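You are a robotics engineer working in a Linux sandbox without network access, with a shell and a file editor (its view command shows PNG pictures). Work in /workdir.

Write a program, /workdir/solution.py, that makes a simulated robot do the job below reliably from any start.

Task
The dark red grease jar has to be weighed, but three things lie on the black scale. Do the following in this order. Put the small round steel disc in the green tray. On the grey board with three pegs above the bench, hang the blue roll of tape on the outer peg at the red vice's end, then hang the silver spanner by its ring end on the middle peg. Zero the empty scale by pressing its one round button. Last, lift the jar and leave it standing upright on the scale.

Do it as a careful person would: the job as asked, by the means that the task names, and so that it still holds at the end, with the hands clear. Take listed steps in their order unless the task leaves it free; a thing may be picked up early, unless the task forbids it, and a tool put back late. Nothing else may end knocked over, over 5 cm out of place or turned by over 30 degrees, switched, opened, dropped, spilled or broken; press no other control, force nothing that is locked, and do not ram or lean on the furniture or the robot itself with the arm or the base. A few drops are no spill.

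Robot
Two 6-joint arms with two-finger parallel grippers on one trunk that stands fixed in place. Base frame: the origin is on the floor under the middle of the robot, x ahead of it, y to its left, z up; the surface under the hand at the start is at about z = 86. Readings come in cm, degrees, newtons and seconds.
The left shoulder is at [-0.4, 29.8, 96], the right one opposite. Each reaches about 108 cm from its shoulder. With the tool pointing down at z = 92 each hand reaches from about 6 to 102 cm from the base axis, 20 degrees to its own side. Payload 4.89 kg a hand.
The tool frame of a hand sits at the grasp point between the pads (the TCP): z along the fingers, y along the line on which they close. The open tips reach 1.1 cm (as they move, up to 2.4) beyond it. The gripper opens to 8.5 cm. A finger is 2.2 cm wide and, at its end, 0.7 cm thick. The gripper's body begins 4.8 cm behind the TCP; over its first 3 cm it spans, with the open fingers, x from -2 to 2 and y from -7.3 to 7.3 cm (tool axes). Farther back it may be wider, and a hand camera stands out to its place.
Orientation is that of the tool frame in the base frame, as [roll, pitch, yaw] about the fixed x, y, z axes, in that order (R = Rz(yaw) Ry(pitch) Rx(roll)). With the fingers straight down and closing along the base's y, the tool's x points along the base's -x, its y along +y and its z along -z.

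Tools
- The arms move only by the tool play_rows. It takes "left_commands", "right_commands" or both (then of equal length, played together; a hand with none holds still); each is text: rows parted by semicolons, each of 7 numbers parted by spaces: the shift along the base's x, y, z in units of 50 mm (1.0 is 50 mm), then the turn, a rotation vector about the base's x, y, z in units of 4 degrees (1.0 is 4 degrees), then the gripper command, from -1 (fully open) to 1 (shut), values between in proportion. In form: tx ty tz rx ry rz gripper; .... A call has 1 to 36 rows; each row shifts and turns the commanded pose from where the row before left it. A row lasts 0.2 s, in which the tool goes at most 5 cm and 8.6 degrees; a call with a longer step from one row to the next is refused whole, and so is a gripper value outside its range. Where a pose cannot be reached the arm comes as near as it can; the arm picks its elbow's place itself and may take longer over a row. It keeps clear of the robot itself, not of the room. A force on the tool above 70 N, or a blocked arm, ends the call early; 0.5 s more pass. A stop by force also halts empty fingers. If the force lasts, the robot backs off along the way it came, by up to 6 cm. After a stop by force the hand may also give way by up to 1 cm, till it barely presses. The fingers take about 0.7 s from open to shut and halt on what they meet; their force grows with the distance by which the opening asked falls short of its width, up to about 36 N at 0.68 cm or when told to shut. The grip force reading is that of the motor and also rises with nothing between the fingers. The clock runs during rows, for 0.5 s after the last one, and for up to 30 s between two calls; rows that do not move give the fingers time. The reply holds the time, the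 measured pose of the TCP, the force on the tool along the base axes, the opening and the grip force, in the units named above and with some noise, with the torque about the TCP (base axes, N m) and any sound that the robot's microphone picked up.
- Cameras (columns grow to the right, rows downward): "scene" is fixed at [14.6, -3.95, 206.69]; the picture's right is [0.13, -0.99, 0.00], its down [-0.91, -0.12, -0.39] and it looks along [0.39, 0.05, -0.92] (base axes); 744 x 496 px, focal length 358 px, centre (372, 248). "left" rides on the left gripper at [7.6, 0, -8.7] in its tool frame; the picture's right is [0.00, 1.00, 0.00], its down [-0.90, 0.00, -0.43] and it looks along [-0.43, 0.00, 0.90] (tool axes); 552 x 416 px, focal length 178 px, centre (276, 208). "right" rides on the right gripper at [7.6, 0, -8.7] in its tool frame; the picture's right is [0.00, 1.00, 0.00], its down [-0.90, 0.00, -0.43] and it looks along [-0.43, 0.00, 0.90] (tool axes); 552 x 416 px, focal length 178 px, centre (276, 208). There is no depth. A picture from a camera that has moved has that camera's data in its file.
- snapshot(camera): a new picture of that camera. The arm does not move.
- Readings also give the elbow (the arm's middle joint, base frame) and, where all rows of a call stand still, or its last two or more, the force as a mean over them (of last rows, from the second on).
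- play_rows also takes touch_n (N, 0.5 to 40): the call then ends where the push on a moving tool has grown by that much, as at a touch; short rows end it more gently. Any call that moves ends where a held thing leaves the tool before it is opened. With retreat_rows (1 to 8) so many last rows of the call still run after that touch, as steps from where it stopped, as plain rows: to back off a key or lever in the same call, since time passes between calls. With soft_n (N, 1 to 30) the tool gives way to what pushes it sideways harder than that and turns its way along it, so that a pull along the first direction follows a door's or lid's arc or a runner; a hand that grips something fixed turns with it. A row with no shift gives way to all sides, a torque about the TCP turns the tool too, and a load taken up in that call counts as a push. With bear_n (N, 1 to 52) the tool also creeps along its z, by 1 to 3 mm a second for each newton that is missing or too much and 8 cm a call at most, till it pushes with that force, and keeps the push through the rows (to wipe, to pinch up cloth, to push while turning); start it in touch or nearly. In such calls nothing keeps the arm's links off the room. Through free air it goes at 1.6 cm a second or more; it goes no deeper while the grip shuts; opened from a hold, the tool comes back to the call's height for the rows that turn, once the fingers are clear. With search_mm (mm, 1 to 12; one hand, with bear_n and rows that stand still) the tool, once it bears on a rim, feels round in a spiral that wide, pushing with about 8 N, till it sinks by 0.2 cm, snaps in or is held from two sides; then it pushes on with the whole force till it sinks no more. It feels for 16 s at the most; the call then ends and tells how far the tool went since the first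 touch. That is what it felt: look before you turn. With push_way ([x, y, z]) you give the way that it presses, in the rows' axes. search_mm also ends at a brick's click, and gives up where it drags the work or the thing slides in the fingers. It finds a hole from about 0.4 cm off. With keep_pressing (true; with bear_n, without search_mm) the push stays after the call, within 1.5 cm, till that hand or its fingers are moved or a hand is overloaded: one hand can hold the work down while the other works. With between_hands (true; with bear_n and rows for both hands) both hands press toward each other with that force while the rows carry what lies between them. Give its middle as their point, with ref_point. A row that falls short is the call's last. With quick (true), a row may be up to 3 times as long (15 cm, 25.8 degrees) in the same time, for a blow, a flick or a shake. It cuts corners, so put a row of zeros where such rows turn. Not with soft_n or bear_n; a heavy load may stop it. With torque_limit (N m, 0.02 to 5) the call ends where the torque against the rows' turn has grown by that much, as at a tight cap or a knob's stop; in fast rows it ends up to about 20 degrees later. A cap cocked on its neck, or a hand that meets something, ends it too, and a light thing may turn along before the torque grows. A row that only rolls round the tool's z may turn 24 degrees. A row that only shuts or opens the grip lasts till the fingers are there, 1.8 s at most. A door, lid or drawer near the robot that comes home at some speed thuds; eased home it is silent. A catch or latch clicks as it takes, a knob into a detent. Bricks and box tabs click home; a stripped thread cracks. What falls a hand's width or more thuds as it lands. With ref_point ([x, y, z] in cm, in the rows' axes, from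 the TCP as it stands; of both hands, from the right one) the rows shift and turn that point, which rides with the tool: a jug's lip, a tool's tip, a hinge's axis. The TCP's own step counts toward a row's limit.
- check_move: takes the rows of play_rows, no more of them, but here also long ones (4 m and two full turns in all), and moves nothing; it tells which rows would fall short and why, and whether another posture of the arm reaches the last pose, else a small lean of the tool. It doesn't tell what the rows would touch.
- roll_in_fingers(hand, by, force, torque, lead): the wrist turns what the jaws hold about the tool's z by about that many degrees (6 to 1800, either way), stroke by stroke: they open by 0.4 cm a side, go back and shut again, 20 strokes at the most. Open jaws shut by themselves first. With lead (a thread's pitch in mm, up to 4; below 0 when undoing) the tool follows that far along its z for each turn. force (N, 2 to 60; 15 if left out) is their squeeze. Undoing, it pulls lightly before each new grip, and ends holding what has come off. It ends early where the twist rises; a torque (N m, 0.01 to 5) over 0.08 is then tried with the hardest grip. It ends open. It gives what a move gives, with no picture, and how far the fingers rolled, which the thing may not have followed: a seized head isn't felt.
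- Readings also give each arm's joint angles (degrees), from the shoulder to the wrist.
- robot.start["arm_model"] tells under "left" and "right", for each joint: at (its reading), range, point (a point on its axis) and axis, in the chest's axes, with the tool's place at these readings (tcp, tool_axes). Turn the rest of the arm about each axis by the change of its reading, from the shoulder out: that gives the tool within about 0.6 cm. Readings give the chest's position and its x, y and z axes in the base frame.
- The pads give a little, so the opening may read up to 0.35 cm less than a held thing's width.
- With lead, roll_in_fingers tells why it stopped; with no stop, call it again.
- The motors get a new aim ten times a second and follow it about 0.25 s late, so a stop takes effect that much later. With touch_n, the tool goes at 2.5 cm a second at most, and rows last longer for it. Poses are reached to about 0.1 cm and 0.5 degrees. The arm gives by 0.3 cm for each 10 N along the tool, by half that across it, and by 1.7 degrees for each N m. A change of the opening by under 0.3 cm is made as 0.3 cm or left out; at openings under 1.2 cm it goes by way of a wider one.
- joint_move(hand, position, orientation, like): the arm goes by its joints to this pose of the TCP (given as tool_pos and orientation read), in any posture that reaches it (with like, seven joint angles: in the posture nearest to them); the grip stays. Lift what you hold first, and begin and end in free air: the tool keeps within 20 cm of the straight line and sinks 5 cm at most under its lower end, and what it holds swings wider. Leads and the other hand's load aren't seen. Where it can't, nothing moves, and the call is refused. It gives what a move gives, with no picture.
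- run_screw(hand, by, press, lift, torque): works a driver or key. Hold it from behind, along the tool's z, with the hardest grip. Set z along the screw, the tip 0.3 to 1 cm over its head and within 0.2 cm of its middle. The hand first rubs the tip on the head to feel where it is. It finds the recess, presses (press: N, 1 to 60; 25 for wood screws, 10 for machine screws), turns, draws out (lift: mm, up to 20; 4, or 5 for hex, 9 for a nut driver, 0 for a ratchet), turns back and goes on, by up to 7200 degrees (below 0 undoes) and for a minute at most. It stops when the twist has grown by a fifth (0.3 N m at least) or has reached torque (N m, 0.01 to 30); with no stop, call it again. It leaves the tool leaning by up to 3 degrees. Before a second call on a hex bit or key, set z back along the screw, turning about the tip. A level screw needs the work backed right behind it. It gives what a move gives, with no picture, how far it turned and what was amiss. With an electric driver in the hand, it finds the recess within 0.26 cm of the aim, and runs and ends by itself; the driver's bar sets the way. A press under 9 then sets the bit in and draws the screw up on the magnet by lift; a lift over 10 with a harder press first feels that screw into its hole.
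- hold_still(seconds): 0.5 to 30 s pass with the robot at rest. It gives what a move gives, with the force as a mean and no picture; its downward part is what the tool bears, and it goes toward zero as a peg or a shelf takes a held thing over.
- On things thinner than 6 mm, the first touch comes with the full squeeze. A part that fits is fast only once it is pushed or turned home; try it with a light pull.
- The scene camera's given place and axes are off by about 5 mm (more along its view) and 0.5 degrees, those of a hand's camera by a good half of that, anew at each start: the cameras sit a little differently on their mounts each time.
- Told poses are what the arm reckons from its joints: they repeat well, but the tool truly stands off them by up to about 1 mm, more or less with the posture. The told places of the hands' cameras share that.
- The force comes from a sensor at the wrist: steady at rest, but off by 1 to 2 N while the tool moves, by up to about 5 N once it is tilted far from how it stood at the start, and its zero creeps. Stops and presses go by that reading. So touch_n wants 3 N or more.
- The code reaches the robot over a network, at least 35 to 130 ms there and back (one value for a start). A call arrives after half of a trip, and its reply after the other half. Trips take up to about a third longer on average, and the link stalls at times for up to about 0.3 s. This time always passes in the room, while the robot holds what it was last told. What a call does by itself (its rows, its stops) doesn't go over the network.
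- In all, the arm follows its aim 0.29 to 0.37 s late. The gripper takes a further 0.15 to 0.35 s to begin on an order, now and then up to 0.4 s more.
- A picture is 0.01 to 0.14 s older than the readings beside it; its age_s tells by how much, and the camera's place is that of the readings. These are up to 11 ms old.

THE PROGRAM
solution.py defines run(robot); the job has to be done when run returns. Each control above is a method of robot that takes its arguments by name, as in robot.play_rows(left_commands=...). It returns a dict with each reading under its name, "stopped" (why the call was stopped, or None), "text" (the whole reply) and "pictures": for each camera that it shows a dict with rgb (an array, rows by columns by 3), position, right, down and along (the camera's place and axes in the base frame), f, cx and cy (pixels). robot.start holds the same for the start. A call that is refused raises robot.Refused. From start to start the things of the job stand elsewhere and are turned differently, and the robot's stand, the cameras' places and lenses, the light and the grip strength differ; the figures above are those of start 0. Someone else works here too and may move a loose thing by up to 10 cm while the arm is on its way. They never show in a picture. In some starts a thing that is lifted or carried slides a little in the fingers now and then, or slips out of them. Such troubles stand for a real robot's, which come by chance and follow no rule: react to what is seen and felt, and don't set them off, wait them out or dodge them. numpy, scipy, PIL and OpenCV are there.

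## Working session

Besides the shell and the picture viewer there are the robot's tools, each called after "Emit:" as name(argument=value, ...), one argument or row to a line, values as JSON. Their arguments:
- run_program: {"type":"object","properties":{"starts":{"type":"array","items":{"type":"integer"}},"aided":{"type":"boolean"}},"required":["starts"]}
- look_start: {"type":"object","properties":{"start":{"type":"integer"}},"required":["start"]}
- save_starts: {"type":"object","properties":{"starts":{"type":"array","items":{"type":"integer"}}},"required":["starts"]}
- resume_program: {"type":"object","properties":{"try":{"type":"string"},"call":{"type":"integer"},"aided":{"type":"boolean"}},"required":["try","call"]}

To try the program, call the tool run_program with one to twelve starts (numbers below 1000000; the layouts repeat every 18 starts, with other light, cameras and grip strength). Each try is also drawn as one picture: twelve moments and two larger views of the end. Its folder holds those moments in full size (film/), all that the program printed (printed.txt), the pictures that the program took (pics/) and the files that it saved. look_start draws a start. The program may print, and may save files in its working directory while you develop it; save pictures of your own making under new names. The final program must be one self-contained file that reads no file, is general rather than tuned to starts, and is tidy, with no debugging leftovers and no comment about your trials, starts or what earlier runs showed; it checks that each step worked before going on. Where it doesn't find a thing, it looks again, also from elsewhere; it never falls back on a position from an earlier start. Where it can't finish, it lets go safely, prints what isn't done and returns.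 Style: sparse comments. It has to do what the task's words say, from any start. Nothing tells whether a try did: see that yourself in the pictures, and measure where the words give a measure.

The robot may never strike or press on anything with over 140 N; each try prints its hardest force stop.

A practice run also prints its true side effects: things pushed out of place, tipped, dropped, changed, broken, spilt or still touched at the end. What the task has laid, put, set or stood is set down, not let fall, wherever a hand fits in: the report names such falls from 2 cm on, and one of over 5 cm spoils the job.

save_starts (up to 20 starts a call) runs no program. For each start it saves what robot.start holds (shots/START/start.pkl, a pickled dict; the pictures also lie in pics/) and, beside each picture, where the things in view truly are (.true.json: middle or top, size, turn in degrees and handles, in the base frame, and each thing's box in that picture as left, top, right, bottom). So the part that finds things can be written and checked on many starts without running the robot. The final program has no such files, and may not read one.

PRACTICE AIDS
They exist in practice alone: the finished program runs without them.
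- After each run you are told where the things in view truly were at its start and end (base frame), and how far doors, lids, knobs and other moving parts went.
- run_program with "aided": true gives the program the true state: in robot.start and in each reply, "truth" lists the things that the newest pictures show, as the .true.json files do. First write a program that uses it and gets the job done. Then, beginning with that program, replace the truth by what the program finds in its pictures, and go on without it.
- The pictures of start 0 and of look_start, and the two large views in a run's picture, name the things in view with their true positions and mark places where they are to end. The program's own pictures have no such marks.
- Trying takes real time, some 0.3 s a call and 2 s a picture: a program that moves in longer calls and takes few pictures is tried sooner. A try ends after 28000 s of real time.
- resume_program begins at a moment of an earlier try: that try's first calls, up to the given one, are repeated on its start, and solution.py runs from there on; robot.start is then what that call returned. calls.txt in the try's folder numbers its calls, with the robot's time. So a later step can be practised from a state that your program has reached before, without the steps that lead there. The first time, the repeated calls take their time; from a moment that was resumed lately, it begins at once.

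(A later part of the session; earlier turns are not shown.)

```bash
cd /workdir; cat dev/p1_vision.py; cat dev/p3_log.py
```

```text
"""Clears the scale, zeroes it and stands the grease jar on it. Lengths are in cm, angles in degrees."""
import contextlib
import copy
import functools
from collections import namedtuple

import cv2
import numpy as np
from scipy import fft, ndimage, optimize
from scipy.spatial.transform import Rotation

BENCH = 86.0
UP = np.array([0.0, 0.0, 1.0])

# Log of red/green and blue/green relative to the bench mat, and the spread allowed in each.
TINTS = {'mat': (0, 0, 0.11, 0.09), 'grey': (0.2, 0.13, 0.1, 0.1), 'blue': (-0.06, 0.57, 0.2, 0.16),
         'tan': (0.3, -0.03, 0.18, 0.17), 'maroon': (0.68, 0.19, 0.3, 0.11), 'green': (-0.33, -0.25, 0.2, 0.16),
         'red': (1.2, 0.05, 0.3, 0.15), 'board': (0.13, 0.16, 0.09, 0.08)}


# ---------------------------------------------------------------- shapes (points in a plane are complex numbers)

Term = namedtuple('Term', 'feature height points weights')
Spot = namedtuple('Spot', 'score place yaw base')


def turn(degrees):
    return np.exp(1j * np.radians(degrees))


def xyz(place, z):
    return np.stack(np.broadcast_arrays(np.real(place), np.imag(place), z), -1).astype(float)


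def flat(points):
    return points[..., 0] + 1j * points[..., 1]


def arc(radius, centre=0, start=0, end=360):
    normals = turn(np.linspace(start, end, 2 * int(4 + radius * (end - start) / 15) + 1)[1::2])
    return centre + radius * normals, normals


def line(a, b):
    count = int(3 + 3 * abs(b - a))
    return np.linspace(a, b, count) + 0j, np.full(count, 1j * (b - a) / abs(b - a))


def join(*curves):
    return tuple(np.concatenate(part) for part in zip(*curves))


def box(length, width, centre=0, corner=0.0):
    a, b = length / 2, width / 2
    return join(*(line(centre + (p + q * 1j) * way, centre + (p - q * 1j) * way)
                  for p, q, way in ((a, b - corner, 1), (a, b - corner, -1), (b, a - corner, 1j), (b, a - corner, -1j))))


def term(feature, height, weight, *curves):
    points, normals = join(*curves)
    return Term(feature, height, points, weight * (normals ** 2 if feature == 'edge' else abs(normals)) / len(points))


PAN_HEIGHT, PAN_SIZE, PAN_MIDDLE = 1.8, (21.5, 16.3), 1.8
DISPLAY_AT, BUTTON_AT = -8.3, -8.6 - 5.5j
TRAY_SIZE, TRAY_FLOOR, TRAY_RIM = (11.0, 10.0), 0.4, 3.0
JAR_HEIGHT, JAR_RADIUS = 15.0, 5.0
RING_AT = 7.55

DISPLAY_SHAPE = [term('edge', PAN_HEIGHT, 1.0, box(2.4, 6.0))]
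SCALE_SHAPE = [term('edge', PAN_HEIGHT, 0.3, box(*PAN_SIZE, corner=2)),
               term('edge', PAN_HEIGHT, 0.15, box(2.4, 6.0, DISPLAY_AT)),
               term('bright', PAN_HEIGHT, 0.1, box(1.6, 5, DISPLAY_AT)),
               term('grey', PAN_HEIGHT, 0.15, box(19.5, 14.3, corner=1), box(12, 8)),
               term('dark', PAN_HEIGHT, 0.1, box(19.5, 14.3, corner=1), box(12, 8)),
               term('mat', PAN_HEIGHT / 2, 0.2, box(25, 20, corner=3))]
BUTTON_SHAPE = [term('edge', 0.25, 0.5, arc(0.8)),
                term('bright', 0.25, 0.5, line(-0.4, 0.4), line(0.4 - 0.3j, 0.4 + 0.3j))]
TRAY_SHAPE = [term('edge', TRAY_RIM, 0.35, box(*TRAY_SIZE, corner=1)),
              term('green', TRAY_RIM, 0.45, box(9.6, 8.6), box(6, 5)),
              term('mat', TRAY_RIM / 2, 0.2, box(15, 14, corner=2))]
JAR_SHAPE = [term('edge', JAR_HEIGHT, 0.3, arc(2.0)),
             term('edge', 11.3, 0.1, arc(4.1)),
             term('maroon', JAR_HEIGHT, 0.1, arc(1.5)),
             term('maroon', 11, 0.25, arc(3.8)),
             term('maroon', 6, 0.2, arc(4.2)),
             term('maroon', JAR_HEIGHT, -0.25, arc(7.5))]
DISC_SHAPE = [term('edge', 1.0, 0.85, arc(1.6)),
              term('edge', 1.0, -0.5, arc(1.1), arc(2.1)),
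              term('bright', 1.0, 0.25, arc(1.25), arc(0.8)),
              term('blue', 1.9, -0.3, arc(2.6))]
TAPE_SHAPE = [term('edge', 1.9, 0.35, arc(2.05), arc(3.1)),
              term('blue', 1.9, 0.45, arc(2.4), arc(2.8)),
              term('tan', 1.9, 0.2, arc(1.85))]
SPANNER_SHAPE = [term('edge', 0.7, 0.35, arc(1.05, RING_AT, -140, 140), arc(0.65, RING_AT)),
                 term('edge', 0.6, 0.4, *(line(a + p * side, b + q * side) for side in (1j, -1j)
                                          for a, p, b, q in ((-5.5, 0.92, -1, 0.7), (-1, 0.7, 6.2, 0.65)))),
                 term('edge', 0.6, 0.15, arc(1.5, -7.2, 45, 120), arc(1.5, -7.2, -120, -45)),
                 term('grey', 0.6, 0.1, line(-6, 6))]


# ---------------------------------------------------------------- seeing

def mat_colour(picture):
    rgb = cv2.blur(picture['rgb'].astype(np.float32), (3, 3)).reshape(-1, 3) + 1
    lead = np.log(rgb[:, 1] ** 2 / (rgb[:, 0] * rgb[:, 2]))
    lit = rgb[:, 1] > 45
    greenish = lit & (lead > 0.65 * np.percentile(lead[lit], 92))
    return np.median(rgb[greenish], 0)


def tint(rgb, name):
    rgb = cv2.GaussianBlur(rgb, (0, 0), 0.7)
    if name == 'dark':
        return np.clip((0.85 - rgb.max(2)) / 0.35, 0, 1)
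    if name == 'bright':
        return tint(rgb, 'grey') ** 0.3 * np.clip((rgb[..., 1] - 0.6) / 0.6, 0, 1)
    red, blue, red_spread, blue_spread = TINTS[name]
    off = ((np.log(rgb[..., 0] / rgb[..., 1]) - red) / red_spread) ** 2 \
        + ((np.log(rgb[..., 2] / rgb[..., 1]) - blue) / blue_spread) ** 2
    return 1 / (1 + off ** 3)


def edges(rgb):
    """Edge normals at twice their angle, so that either contrast counts; about 1 long on a clear edge."""
    root = cv2.GaussianBlur(np.sqrt(rgb), (0, 0), 0.9)
    grey = root.mean(2, keepdims=True)
    rows, columns = np.gradient(np.dstack([grey, 2 * (root - grey)]), axis=(0, 1))
    field = ((rows + 1j * columns) ** 2).sum(2)
    strength = np.abs(field).astype(np.float32)
    return field / np.sqrt((strength + 1e-9) * (cv2.dilate(strength, np.ones((5, 5))) + 0.012 ** 2))


class View:
    """A picture and its camera. Colours are relative to the mat; `hidden` are convex bodies that block the view."""

    def __init__(self, picture, mat, hidden=()):
        self.origin = np.array(picture['position'], float)
        self.axes = np.array([picture['down'], picture['right'], picture['along']], float)
        self.focal, self.centre = picture['f'], np.array([picture['cy'], picture['cx']]) - 0.5
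        self.rgb = (picture['rgb'] / mat + 0.04).astype(np.float32)
        self.clear = np.ones(self.rgb.shape[:2], np.uint8)
        for corners in hidden:
            cv2.fillConvexPoly(self.clear, cv2.convexHull(self.pixels(corners)[:, ::-1].astype(np.int32)), 0)

    def edges(self):
        field = edges(self.rgb)
        return np.dstack([field.real, field.imag]).astype(np.float32)

    def pixels(self, points):
        local = (points - self.origin) @ self.axes.T
        return self.centre + self.focal * local[..., :2] / np.maximum(local[..., 2:], 0.01)

    def sample(self, image, points):
        at = self.pixels(points).astype(np.float32).reshape(len(points), -1, 2)
        values = cv2.remap(image, at[..., 1], at[..., 0], cv2.INTER_LINEAR, borderMode=cv2.BORDER_REPLICATE)
        seen = cv2.remap(self.clear, at[..., 1], at[..., 0], cv2.INTER_NEAREST)
        return values.reshape(points.shape[:-1] + image.shape[2:]), seen.reshape(points.shape[:-1])

    def within(self, origin, axes):
        """The same view, with its camera given in another frame."""
        other = copy.copy(self)
        other.origin, other.axes = (self.origin - origin) @ axes, self.axes @ axes
        return other


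def plan(views, feature, points):
    """A feature on a level grid of points, as a mean over the views that show them."""
    total = count = 0
    for view in views:
        rgb, seen = view.sample(view.rgb, points)
        total = total + seen * (edges(rgb) if feature == 'edge' else tint(rgb, feature))
        count = count + seen
    return total / np.maximum(count, 1)


def grid(centre, half, step):
    ticks = np.arange(-round(half / step), round(half / step) + 1) * step
    return centre + ticks[:, None] + 1j * ticks


def match(views, shape, near, radius, base, step, yaws=(0,), allowed=None):
    """The best pose, within a radius, of a shape that stands on a level surface."""
    extent = max(abs(part.points).max() for part in shape)
    cells = grid(near, radius + extent + 2 * step, step)
    maps = [plan(views, part.feature, xyz(cells, base + part.height)) for part in shape]
    size = (fft.next_fast_len(len(cells)),) * 2
    spectra = [fft.fft2(layer.astype(np.complex64), size) for layer in maps]
    valid = (abs(cells - near) <= radius) & (True if allowed is None else allowed(cells))
    if not valid.any():
        return Spot(0.0, near, 0.0, base)

    def posed(part, yaw):
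        return part.points * turn(yaw) / step, part.weights * (turn(2 * yaw) if part.feature == 'edge' else 1)

    def best_at(yaw):
        total = 0
        for part, spectrum in zip(shape, spectra):
            points, weights = posed(part, yaw)
            kernel = np.zeros(size, np.complex64)
            np.add.at(kernel, (np.rint(points.real).astype(int), np.rint(points.imag).astype(int)), weights)
            total = total + spectrum * fft.fft2(kernel).conj()
        scores = fft.ifft2(total).real[:len(cells), :len(cells)][valid]
        return scores.max(), cells[valid][scores.argmax()], yaw

    def misfit(pose):
        total = 0
        for part, layer in zip(shape, maps):
            points, weights = posed(part, pose[2] if len(yaws) > 1 else yaws[0])
            points += (pose[0] + 1j * pose[1] - cells[0, 0]) / step
            total -= (ndimage.map_coordinates(layer, [points.real, points.imag], order=1) * weights.conj()).real.sum()
        return total

    def polish(place, yaw):
        simplex = np.array([place.real, place.imag, yaw]) + np.vstack([np.zeros(3), np.diag([step, step, 1.5])])
        fit = optimize.minimize(misfit, simplex[0], method='Nelder-Mead',
                                options=dict(initial_simplex=simplex, xatol=0.02, fatol=1e-3))
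        pose = fit.x if abs(fit.x[0] + 1j * fit.x[1] - place) < 4 * step else simplex[0]
        return Spot(-misfit(pose), pose[0] + 1j * pose[1], pose[2] if len(yaws) > 1 else yaws[0], base)

    rough = sorted(map(best_at, yaws), key=lambda found: -found[0])
    return best(polish(place, yaw) for _, place, yaw in rough[:4])


def best(spots):
    return max(spots, key=lambda spot: spot.score)


def fit_outline(views, outline, start, spread):
    """Moves an outline in space until it lies on the edges in all views. Gives the score and the place."""
    place = start
    for steps in (np.linspace(-1, 1, 21) * spread, np.linspace(-0.1, 0.1, 11) * spread):
        places = place + np.stack(np.meshgrid(steps, steps, steps), -1).reshape(-1, 3)
        scores = 0
        for view in views:
            points, tangents = outline(view.origin - place)
            along = flat(view.pixels(place + points + 0.01 * tangents) - view.pixels(place + points))
            values, seen = view.sample(view.edges, places[:, None] + points)
            scores = scores - (seen * (flat(values) * (abs(along) / along) ** 2).real).mean(1) / len(views)
        place = places[scores.argmax()]
    return scores.max(), place


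def circle(centre, axis, radius, count):
    """Points and tangents of a circle whose axis lies in the x-z plane."""
    angles = np.linspace(0, 2 * np.pi, count, endpoint=False)[:, None]
    side = np.array([0.0, 1.0, 0.0])
    first = np.cross(axis, side)
    return (centre + radius * (np.cos(angles) * first + np.sin(angles) * side),
            np.cos(angles) * side - np.sin(angles) * first)


# A peg, from the end of its upturned tip.
PEG_BEND, PEG_FOOT, PEG_RADIUS = np.array([1.35, 0, -0.95]), np.array([8.1, 0, -0.95]), 0.3
PEG_SLOPE = PEG_BEND / np.linalg.norm(PEG_BEND)


def peg_outline(eye):
    def flanks(a, b, count):
        out = np.cross(b - a, eye - a)
        out *= PEG_RADIUS / np.linalg.norm(out)
        return [(np.linspace(a, b, count) + side * out, np.tile(b - a, (count, 1))) for side in (1, -1)]

    return join(circle(np.zeros(3), PEG_SLOPE, PEG_RADIUS, 20), circle(PEG_FOOT, np.array([1.0, 0, 0]), 0.9, 12),
                *flanks(0.2 * PEG_BEND, 0.9 * PEG_BEND, 6), *flanks(PEG_BEND + [0.4, 0, 0], PEG_FOOT - [2, 0, 0], 14))


Hoop = namedtuple('Hoop', 'radii thickness lever')
TAPE_HOOP, SPANNER_HOOP = Hoop((1.72, 2.05, 3.1), 1.9, 0.0), Hoop((0.66, 1.04), 0.84, 7.3)


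Hold = namedtuple('Hold', 'score middle pivot')


def fit_hoop(view, hoop, start, pivot, spread):
    """A held hoop, in the tool's axes, that has pivoted between the pads by the given angle."""
    out, _, axis = Rotation.from_euler('y', pivot, degrees=True).as_matrix().T
    half = axis * hoop.thickness / 2

    def outline(eye):
        curves = [circle(-half, axis, radius, 32) for radius in hoop.radii]
        for radius, side in ((hoop.radii[0], -1), (hoop.radii[-1], 1)):
            points, tangents = circle(half, axis, radius, 32)
            shown = side * ((eye - points) * (points - half)).sum(1) > 0
            curves.append((points[shown], tangents[shown]))
        if hoop.lever:
            shaft = np.outer(np.linspace(-1.4, -4, 8), out)
            curves += [(shaft + [0, y, 0], np.tile(out, (8, 1))) for y in (-0.66, 0.66)]
        return join(*curves)

    return Hold(*fit_outline([view], outline, start, spread), pivot)


def track_hoop(view, hoop, last, turns, spread):
    """How a hoop sits in the fingers now; of like fits, the one nearest to how it sat before."""
    def reach(pivot):
        return hoop.lever * np.array([np.cos(np.radians(pivot)), 0, -np.sin(np.radians(pivot))])

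    holds = [fit_hoop(view, hoop, last.middle - reach(last.pivot) + reach(pivot), pivot, spread)
             for pivot in last.pivot + np.arange(-turns, turns + 1, 4)]
    return max(holds, key=lambda hold: hold.score - 0.05 * (hold.middle - last.middle)[2] ** 2
               - 1e-4 * (hold.pivot - last.pivot) ** 2)


def text_width(view, scale):
    """How wide the writing on the scale's display is."""
    panel = match([view], DISPLAY_SHAPE, scale.place + DISPLAY_AT * turn(scale.yaw), 1.5, scale.base, 0.08, (scale.yaw,))
    across = np.linspace(-2.7, 2.7, 109)
    cells = panel.place + (np.linspace(-0.7, 0.8, 16)[:, None] + 1j * across) * turn(scale.yaw)
    shade = view.sample(view.rgb, xyz(cells, scale.base + PAN_HEIGHT))[0].mean(2)
    paper = ndimage.maximum_filter1d(shade.max(0), 15)
    ink = 1 - np.sort(shade, 0)[:3].mean(0) / paper
    return np.ptp(across[ink >= 0.5 * ink.max()]) if panel.score > 0.45 else None


def find_pegs(views):
    """The tips of three evenly spaced pegs on a board that faces the robot, from right to left, and a score."""
    step = 0.4
    axes = np.arange(70, 115, step), np.arange(-50, 50, step), np.arange(BENCH + 30, BENCH + 62, step)
    cells = np.stack(np.meshgrid(*axes, indexing='ij'), -1).astype(np.float32)
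    marks = []
    for view in views:
        back = cv2.medianBlur(np.uint8(np.clip(view.rgb * 100, 1, 255)), 21).astype(np.float32) / 100
        odd = np.clip(cv2.GaussianBlur(abs(np.log(view.rgb / back)).mean(2), (0, 0), 0.8) / 0.2, 0, 1)
        values, seen = view.sample((odd * tint(back, 'board') * (1 - tint(view.rgb, 'blue'))).astype(np.float32), cells)
        marks.append(values * seen)
    marks = np.prod(marks, 0) ** (1 / len(views))
    body = np.vstack([np.linspace(0 * PEG_BEND, PEG_BEND, 3), np.linspace(PEG_BEND, PEG_FOOT, 12)])
    collar = PEG_FOOT + [[0, 0.5, 0], [0, -0.5, 0], [0, 0, 0.5], [0, 0, -0.5]]
    air = np.vstack([body[:-3] + [0, 1.4, 0], body[:-3] - [0, 1.4, 0], [[-1.5, 0, 0.5], [-2.5, 0, -0.9]]])

    def mean_over(points):
        return sum(np.roll(marks, -np.rint(p / step).astype(int), (0, 1, 2)) for p in points) / len(points)

    single = 0.7 * mean_over(body) + 0.3 * mean_over(collar) - mean_over(air)
    loose = ndimage.maximum_filter(single, 3)
    options = []
    for gap in range(int(9 / step), int(25 / step)):
        triple = single + np.roll(loose, gap, 1) + np.roll(loose, -gap, 1)
        options.append((triple.max() / 3, gap * step, triple.argmax()))
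    score, gap, index = max(options)
    return score, cells.reshape(-1, 3)[index] + np.outer([-1, 0, 1], [0, gap, 0])


def carve(views, cells):
    """An upper bound on the height of what stands on the bench: space in front of bare mat is empty."""
    space = xyz(cells[..., None], BENCH + np.arange(23))
    empty = np.zeros(space.shape[:-1], bool)
    for view in views:
        bare = cv2.erode(cv2.medianBlur(np.uint8(tint(view.rgb, 'mat') > 0.4), 5), np.ones((5, 5)))
        empty |= np.multiply(*view.sample(bare, space)) > 0
    patches, _ = ndimage.label(ndimage.binary_opening(empty[..., 0], np.ones((3, 3))))
    mat = np.argwhere(patches == 1 + np.bincount(patches.ravel(), minlength=2)[1:].argmax())
    bench = cv2.fillConvexPoly(np.zeros(cells.shape, np.uint8), cv2.convexHull(mat[:, ::-1].astype(np.int32)), 1)
    return np.cumprod(~empty, 2).sum(2) * ndimage.binary_erosion(bench)


import pickle as _pickle, inspect as _inspect, time as _time
_LOG = None; _N = [0, 0.0]
def _f(v):
    if isinstance(v, Thing): return v.name
    if isinstance(v, Arm): return v.side
    if isinstance(v, View): return 'V'
    if isinstance(v, (complex, np.complexfloating)): return '(%.2f %.2f)' % (v.real, v.imag)
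    if isinstance(v, (float, np.floating)): return '%.2f' % v
    if isinstance(v, np.ndarray) and v.size > 9: return 'arr'
    if isinstance(v, (tuple, list, np.ndarray)): return '[' + ' '.join(_f(x) for x in v) + ']' if len(v) < 10 else 'seq'
    return str(v)[:60]
def _log(*a): print('%3d %5.1f' % tuple(_N), *a, file=_LOG, flush=True)
def _wrap(owner, name, show=(), state=False):
    fn = owner[name] if isinstance(owner, dict) else getattr(owner, name)
    def w(*a, **k):
        try: r = fn(*a, **k)
        except Exception as e:
            _log(name, 'RAISED', repr(e)[:150]); raise
        extra = 'pos %s sp %.0f li %.0f F %s op %.2f' % (_f(a[0].position), a[0].spin, a[0].lift, np.round(a[0].force, 1), a[0].opening) if state else ''
        _log(name, *[_f(a[i]) for i in show if i < len(a)], *(['t%g' % k['touch']] if k.get('touch') else []), '->', _f(r), extra); return r
    if isinstance(owner, dict): owner[name] = w
    else: setattr(owner, name, w)
_wrap(Arm, 'move', (1,), True); _wrap(Arm, 'set_opening', (1,), True); _wrap(Arm, 'lower', (1, 2))
for _n, _s in (('spot', (1,)), ('still_there', (1,)), ('stance', (2,)), ('measure_peg', ()), ('thread', ()), ('hangs', (2,)), ('pick', (1, 2)), ('note', (1, 2))): _wrap(Job, _n, _s)
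for _n in ('find_pegs', 'track_hoop', 'text_width'): _wrap(globals(), _n)
_fit_hoop = fit_hoop
def fit_hoop(v, h, s, p, spread):
    r = _fit_hoop(v, h, s, p, spread)
    if spread < .35: _log('seated', _f(r))
    return r
_fit_outline = fit_outline
def fit_outline(v, o, s, spread):
    r = _fit_outline(v, o, s, spread)
    if o is peg_outline: _log('peg', _f(r))
    return r
_match = match
def match(views, shape, *a, **k):
    r = _match(views, shape, *a, **k)
    if shape is BUTTON_SHAPE or a[2] < 0 or a[1] > 40: _log('match', _f(r))
    return r
class _Proxy:
    def __init__(s, r): s._r = r; s.start = r.start; s.Refused = r.Refused; s.pic = 0
    def __getattr__(s, name):
        def call(**k):
            o = getattr(s._r, name)(**k); _N[0] += 1; _N[1] = o.get('time_s', _N[1])
            if name == 'snapshot': s.pic += 1; _log('PIC', s.pic, k['camera'])
            notes = [l for l in o['text'].split('\n') if l.startswith('heard') or 'short' in l or 'limit' in l]
            if notes or (o.get('stopped') and 'as much as' not in o['stopped']): _log('TEXT', str(o.get('stopped'))[:120], str(notes)[:200])
            return o
        return call
_run = run
def run(robot):
    global _LOG
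    _LOG = open('log.txt', 'w'); t = _time.process_time()
    _run(_Proxy(robot)); print('sim %.0f s, cpu %.0f s' % (_N[1], _time.process_time() - t))
```

```bash
cd /workdir; ls runs/007_start11 runs/007_start11/pics | head -120; cut -c1-170 runs/007_start11/log.txt | tail -90
```

```text
runs/007_start11:
calls.txt
film
film.png
log.txt
pics
printed.txt
solution.py

runs/007_start11/pics:
000_left.json
000_left.png
000_right.json
000_right.png
000_scene.json
000_scene.png
005_right.json
005_right.png
007_right.json
007_right.png
011_right.json
011_right.png
014_right.json
014_right.png
017_right.json
017_right.png
021_right.json
021_right.png
024_right.json
024_right.png
027_right.json
027_right.png
031_right.json
031_right.png
034_right.json
034_right.png
037_right.json
037_right.png
038_scene.json
038_scene.png
042_right.json
042_right.png
045_right.json
045_right.png
057_right.json
057_right.png
063_right.json
063_right.png
068_right.json
068_right.png
070_right.json
070_right.png
071_scene.json
071_scene.png
075_right.json
075_right.png
078_right.json
078_right.png
090_right.json
090_right.png
092_right.json
092_right.png
105_right.json
105_right.png
110_right.json
110_right.png
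116_right.json
116_right.png
119_right.json
119_right.png
120_scene.json
120_scene.png
124_right.json
124_right.png
127_right.json
127_right.png
139_right.json
139_right.png
141_right.json
141_right.png
156_right.json
156_right.png
160_right.json
160_right.png
166_right.json
166_right.png
167_scene.json
167_scene.png
171_right.json
171_right.png
175_right.json
175_right.png
176_scene.json
176_scene.png
179_right.json
179_right.png
183_right.json
183_right.png
184_scene.json
184_scene.png
187_right.json
187_right.png
191_right.json
191_right.png
192_scene.json
192_scene.png
195_right.json
195_right.png
199_right.json
199_right.png
200_scene.json
200_scene.png
203_right.json
203_right.png
207_right.json
207_right.png
208_scene.json
208_scene.png
211_right.json
211_right.png
157 240.8 spot scale -> [0.74 (51.13 -9.75) 0.97 86.00] 
157 240.8 note scale [0.74 (51.13 -9.75) 0.97 86.00] -> None 
158 240.8 PIC 42 scene
158 240.8 spot jar -> [0.17 (43.41 1.07) 0 86.00] 
158 240.8 spot jar -> [0.79 (36.18 8.04) 0 86.00] 
158 240.8 spot tray -> [0.15 (69.68 -12.01) 90.02 86.00] 
158 240.8 spot tray -> [0.86 (83.22 -8.11) 12.99 86.00] 
158 240.8 text_width -> 2.95 
158 240.8 set_opening 0 -> None pos [58.73 -9.77 109.30] sp 0 li 0 F [-0.5  1.   0.5] op 0.00
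158 240.8 stance [42.63 -15.40 88.20] -> [0 0] 
159 243.2 move [42.63 -15.40 106.91] -> False pos [42.57 -15.46 109.32] sp 0 li 0 F [0.2 0.4 0.2] op 0.00
160 245.3 move [42.63 -15.40 91.80] -> False pos [42.70 -15.37 94.25] sp 0 li 0 F [0.  0.2 0.3] op 0.00
161 245.3 PIC 43 right
161 245.3 match [0.40 (42.91 -15.39) 0.97 87.80]
162 246.8 move [42.70 -15.37 99.25] -> False pos [42.67 -15.34 99.25] sp 0 li 0 F [0.2 0.9 0.3] op 0.00
163 248.7 move [35.03 -15.48 86.00] -> False pos [42.63 -15.46 109.28] sp 0 li 0 F [0.  0.5 0.5] op 0.00
164 250.4 move [51.13 -9.75 86.00] -> False pos [58.75 -9.72 109.30] sp 0 li 0 F [ 0.3 -0.3  0.3] op 0.00
165 250.4 PIC 44 right
165 250.4 spot scale -> [0.74 (51.18 -9.81) 0.52 86.00] 
165 250.4 note scale [0.74 (51.18 -9.81) 0.52 86.00] -> None 
166 250.4 PIC 45 scene
166 250.4 spot jar -> [0.16 (43.49 0.97) 0 86.00] 
166 250.4 spot jar -> [0.79 (36.18 8.04) 0 86.00] 
166 250.4 spot tray -> [0.14 (69.67 -11.81) 92.66 86.00] 
166 250.4 spot tray -> [0.86 (83.22 -8.12) 12.98 86.00] 
166 250.4 text_width -> 2.90 
166 250.4 set_opening 0 -> None pos [58.75 -9.72 109.30] sp 0 li 0 F [ 0.3 -0.3  0.3] op 0.00
166 250.4 stance [42.63 -15.39 88.20] -> [0 0] 
167 252.7 move [42.63 -15.39 106.91] -> False pos [42.64 -15.44 109.24] sp 0 li 0 F [0.4 0.3 0.2] op 0.00
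168 254.8 move [42.63 -15.39 91.80] -> False pos [42.64 -15.41 94.26] sp 0 li 0 F [ 0.4 -0.4  0.6] op 0.00
169 254.8 PIC 46 right
169 254.8 match [0.34 (42.92 -15.41) 0.52 87.80]
170 256.3 move [42.64 -15.41 99.26] -> False pos [42.61 -15.41 99.28] sp 0 li 0 F [0.8 0.5 0.1] op 0.00
171 258.2 move [35.13 -15.38 86.00] -> False pos [42.76 -15.35 109.27] sp 0 li 0 F [0.  0.8 0.4] op 0.00
172 259.9 move [51.18 -9.81 86.00] -> False pos [58.74 -9.84 109.33] sp 0 li 0 F [ 0.2 -0.7  0.3] op 0.00
173 259.9 PIC 47 right
173 259.9 spot scale -> [0.73 (51.03 -9.78) 0.78 86.00] 
173 259.9 note scale [0.73 (51.03 -9.78) 0.78 86.00] -> None 
174 259.9 PIC 48 scene
174 259.9 spot jar -> [0.17 (43.43 0.97) 0 86.00] 
174 259.9 spot jar -> [0.79 (36.16 8.03) 0 86.00] 
174 259.9 spot tray -> [0.15 (69.69 -11.63) 92.35 86.00] 
174 259.9 spot tray -> [0.86 (83.22 -8.11) 13.01 86.00] 
174 259.9 text_width -> 2.95 
174 259.9 set_opening 0 -> None pos [58.74 -9.84 109.33] sp 0 li 0 F [ 0.2 -0.7  0.3] op 0.00
174 259.9 stance [42.51 -15.40 88.20] -> [0 0] 
175 262.3 move [42.51 -15.40 106.94] -> False pos [42.51 -15.37 109.23] sp 0 li 0 F [0.  0.6 0.9] op 0.00
176 264.3 move [42.51 -15.40 91.80] -> False pos [42.54 -15.36 94.19] sp 0 li 0 F [ 0.4 -0.1  0.8] op 0.00
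177 264.3 PIC 49 right
177 264.3 match [0.32 (42.91 -15.40) 0.78 87.80]
178 265.9 move [42.54 -15.36 99.19] -> False pos [42.53 -15.39 99.27] sp 0 li 0 F [0.4 0.7 0. ] op 0.00
179 267.8 move [34.85 -15.28 86.00] -> False pos [42.46 -15.27 109.28] sp 0 li 0 F [ 0.7  0.  -0.5] op 0.00
180 269.4 move [51.03 -9.78 86.00] -> False pos [58.67 -9.73 109.32] sp 0 li 0 F [-0.4 -0.3  0.6] op 0.00
181 269.4 PIC 50 right
181 269.4 spot scale -> [0.73 (51.09 -9.78) 0.64 86.00] 
181 269.4 note scale [0.73 (51.09 -9.78) 0.64 86.00] -> None 
182 269.4 PIC 51 scene
182 269.4 spot jar -> [0.17 (43.37 0.92) 0 86.00] 
182 269.4 spot jar -> [0.79 (36.16 8.04) 0 86.00] 
182 269.4 spot tray -> [0.14 (70.18 -11.26) 0.00 86.00] 
182 269.4 spot tray -> [0.86 (83.22 -8.11) 13.18 86.00] 
182 269.4 text_width -> 2.90 
182 269.4 set_opening 0 -> None pos [58.67 -9.73 109.32] sp 0 li 0 F [-0.4 -0.3  0.6] op 0.00
182 269.4 stance [42.55 -15.37 88.20] -> [0 0] 
183 271.8 move [42.55 -15.37 106.93] -> False pos [42.51 -15.49 109.23] sp 0 li 0 F [ 0.4 -0.3  0.3] op 0.00
184 273.9 move [42.55 -15.37 91.80] -> False pos [42.57 -15.36 94.20] sp 0 li 0 F [-0.2 -0.7  0.1] op 0.00
185 273.9 PIC 52 right
185 273.9 match [0.30 (42.87 -15.38) 0.64 87.80]
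186 275.4 move [42.57 -15.36 99.20] -> False pos [42.59 -15.35 99.24] sp 0 li 0 F [ 0.   0.5 -0.8] op 0.00
187 277.3 move [34.99 -15.23 86.00] -> False pos [42.63 -15.20 109.35] sp 0 li 0 F [-0.7  0.3  0.2] op 0.00
188 279.0 move [51.09 -9.78 86.00] -> False pos [58.63 -9.71 109.29] sp 0 li 0 F [-0.1  0.3  0.1] op 0.00
189 279.0 PIC 53 right
189 279.0 spot scale -> [0.74 (51.14 -9.82) 0.28 86.00] 
189 279.0 note scale [0.74 (51.14 -9.82) 0.28 86.00] -> None 
190 279.0 PIC 54 scene
190 279.0 spot jar -> [0.18 (43.43 1.06) 0 86.00] 
190 279.0 spot jar -> [0.80 (36.18 8.04) 0 86.00] 
190 279.0 spot tray -> [0.15 (69.68 -11.51) 90.01 86.00] 
190 279.0 spot tray -> [0.86 (83.23 -8.10) 12.89 86.00] 
190 279.0 text_width -> 2.90 
190 279.0 set_opening 0 -> None pos [58.63 -9.71 109.29] sp 0 li 0 F [-0.1  0.3  0.1] op 0.00
190 279.0 stance [42.57 -15.36 88.20] -> [0 0] 
191 281.4 move [42.57 -15.36 106.90] -> False pos [42.56 -15.46 109.31] sp 0 li 0 F [-0.1  0.1  0.7] op 0.00
192 283.4 move [42.57 -15.36 91.80] -> False pos [42.62 -15.33 94.16] sp 0 li 0 F [ 0.1 -0.2  0.6] op 0.00
193 283.4 PIC 55 right
193 283.4 match [0.34 (42.94 -15.44) 0.28 87.80]
194 285.0 move [42.62 -15.33 99.16] -> False pos [42.56 -15.34 99.13] sp 0 li 0 F [1.  0.3 0.5] op 0.00
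195 286.4 move [42.56 -15.34 104.13] -> False pos [42.53 -15.37 104.19] sp 0 li 0 F [-0.3  0.2  0. ] op 0.00
196 287.9 move [42.53 -15.37 118.00] -> False pos [42.54 -15.36 117.97] sp 0 li 0 F [ 0.6 -0.4  0.1] op 0.00
197 290.4 move [30.00 -42.00 135.00] -> False pos [30.06 -41.95 134.94] sp 0 li 0 F [ 0.   1.  -0.6] op 0.00
```

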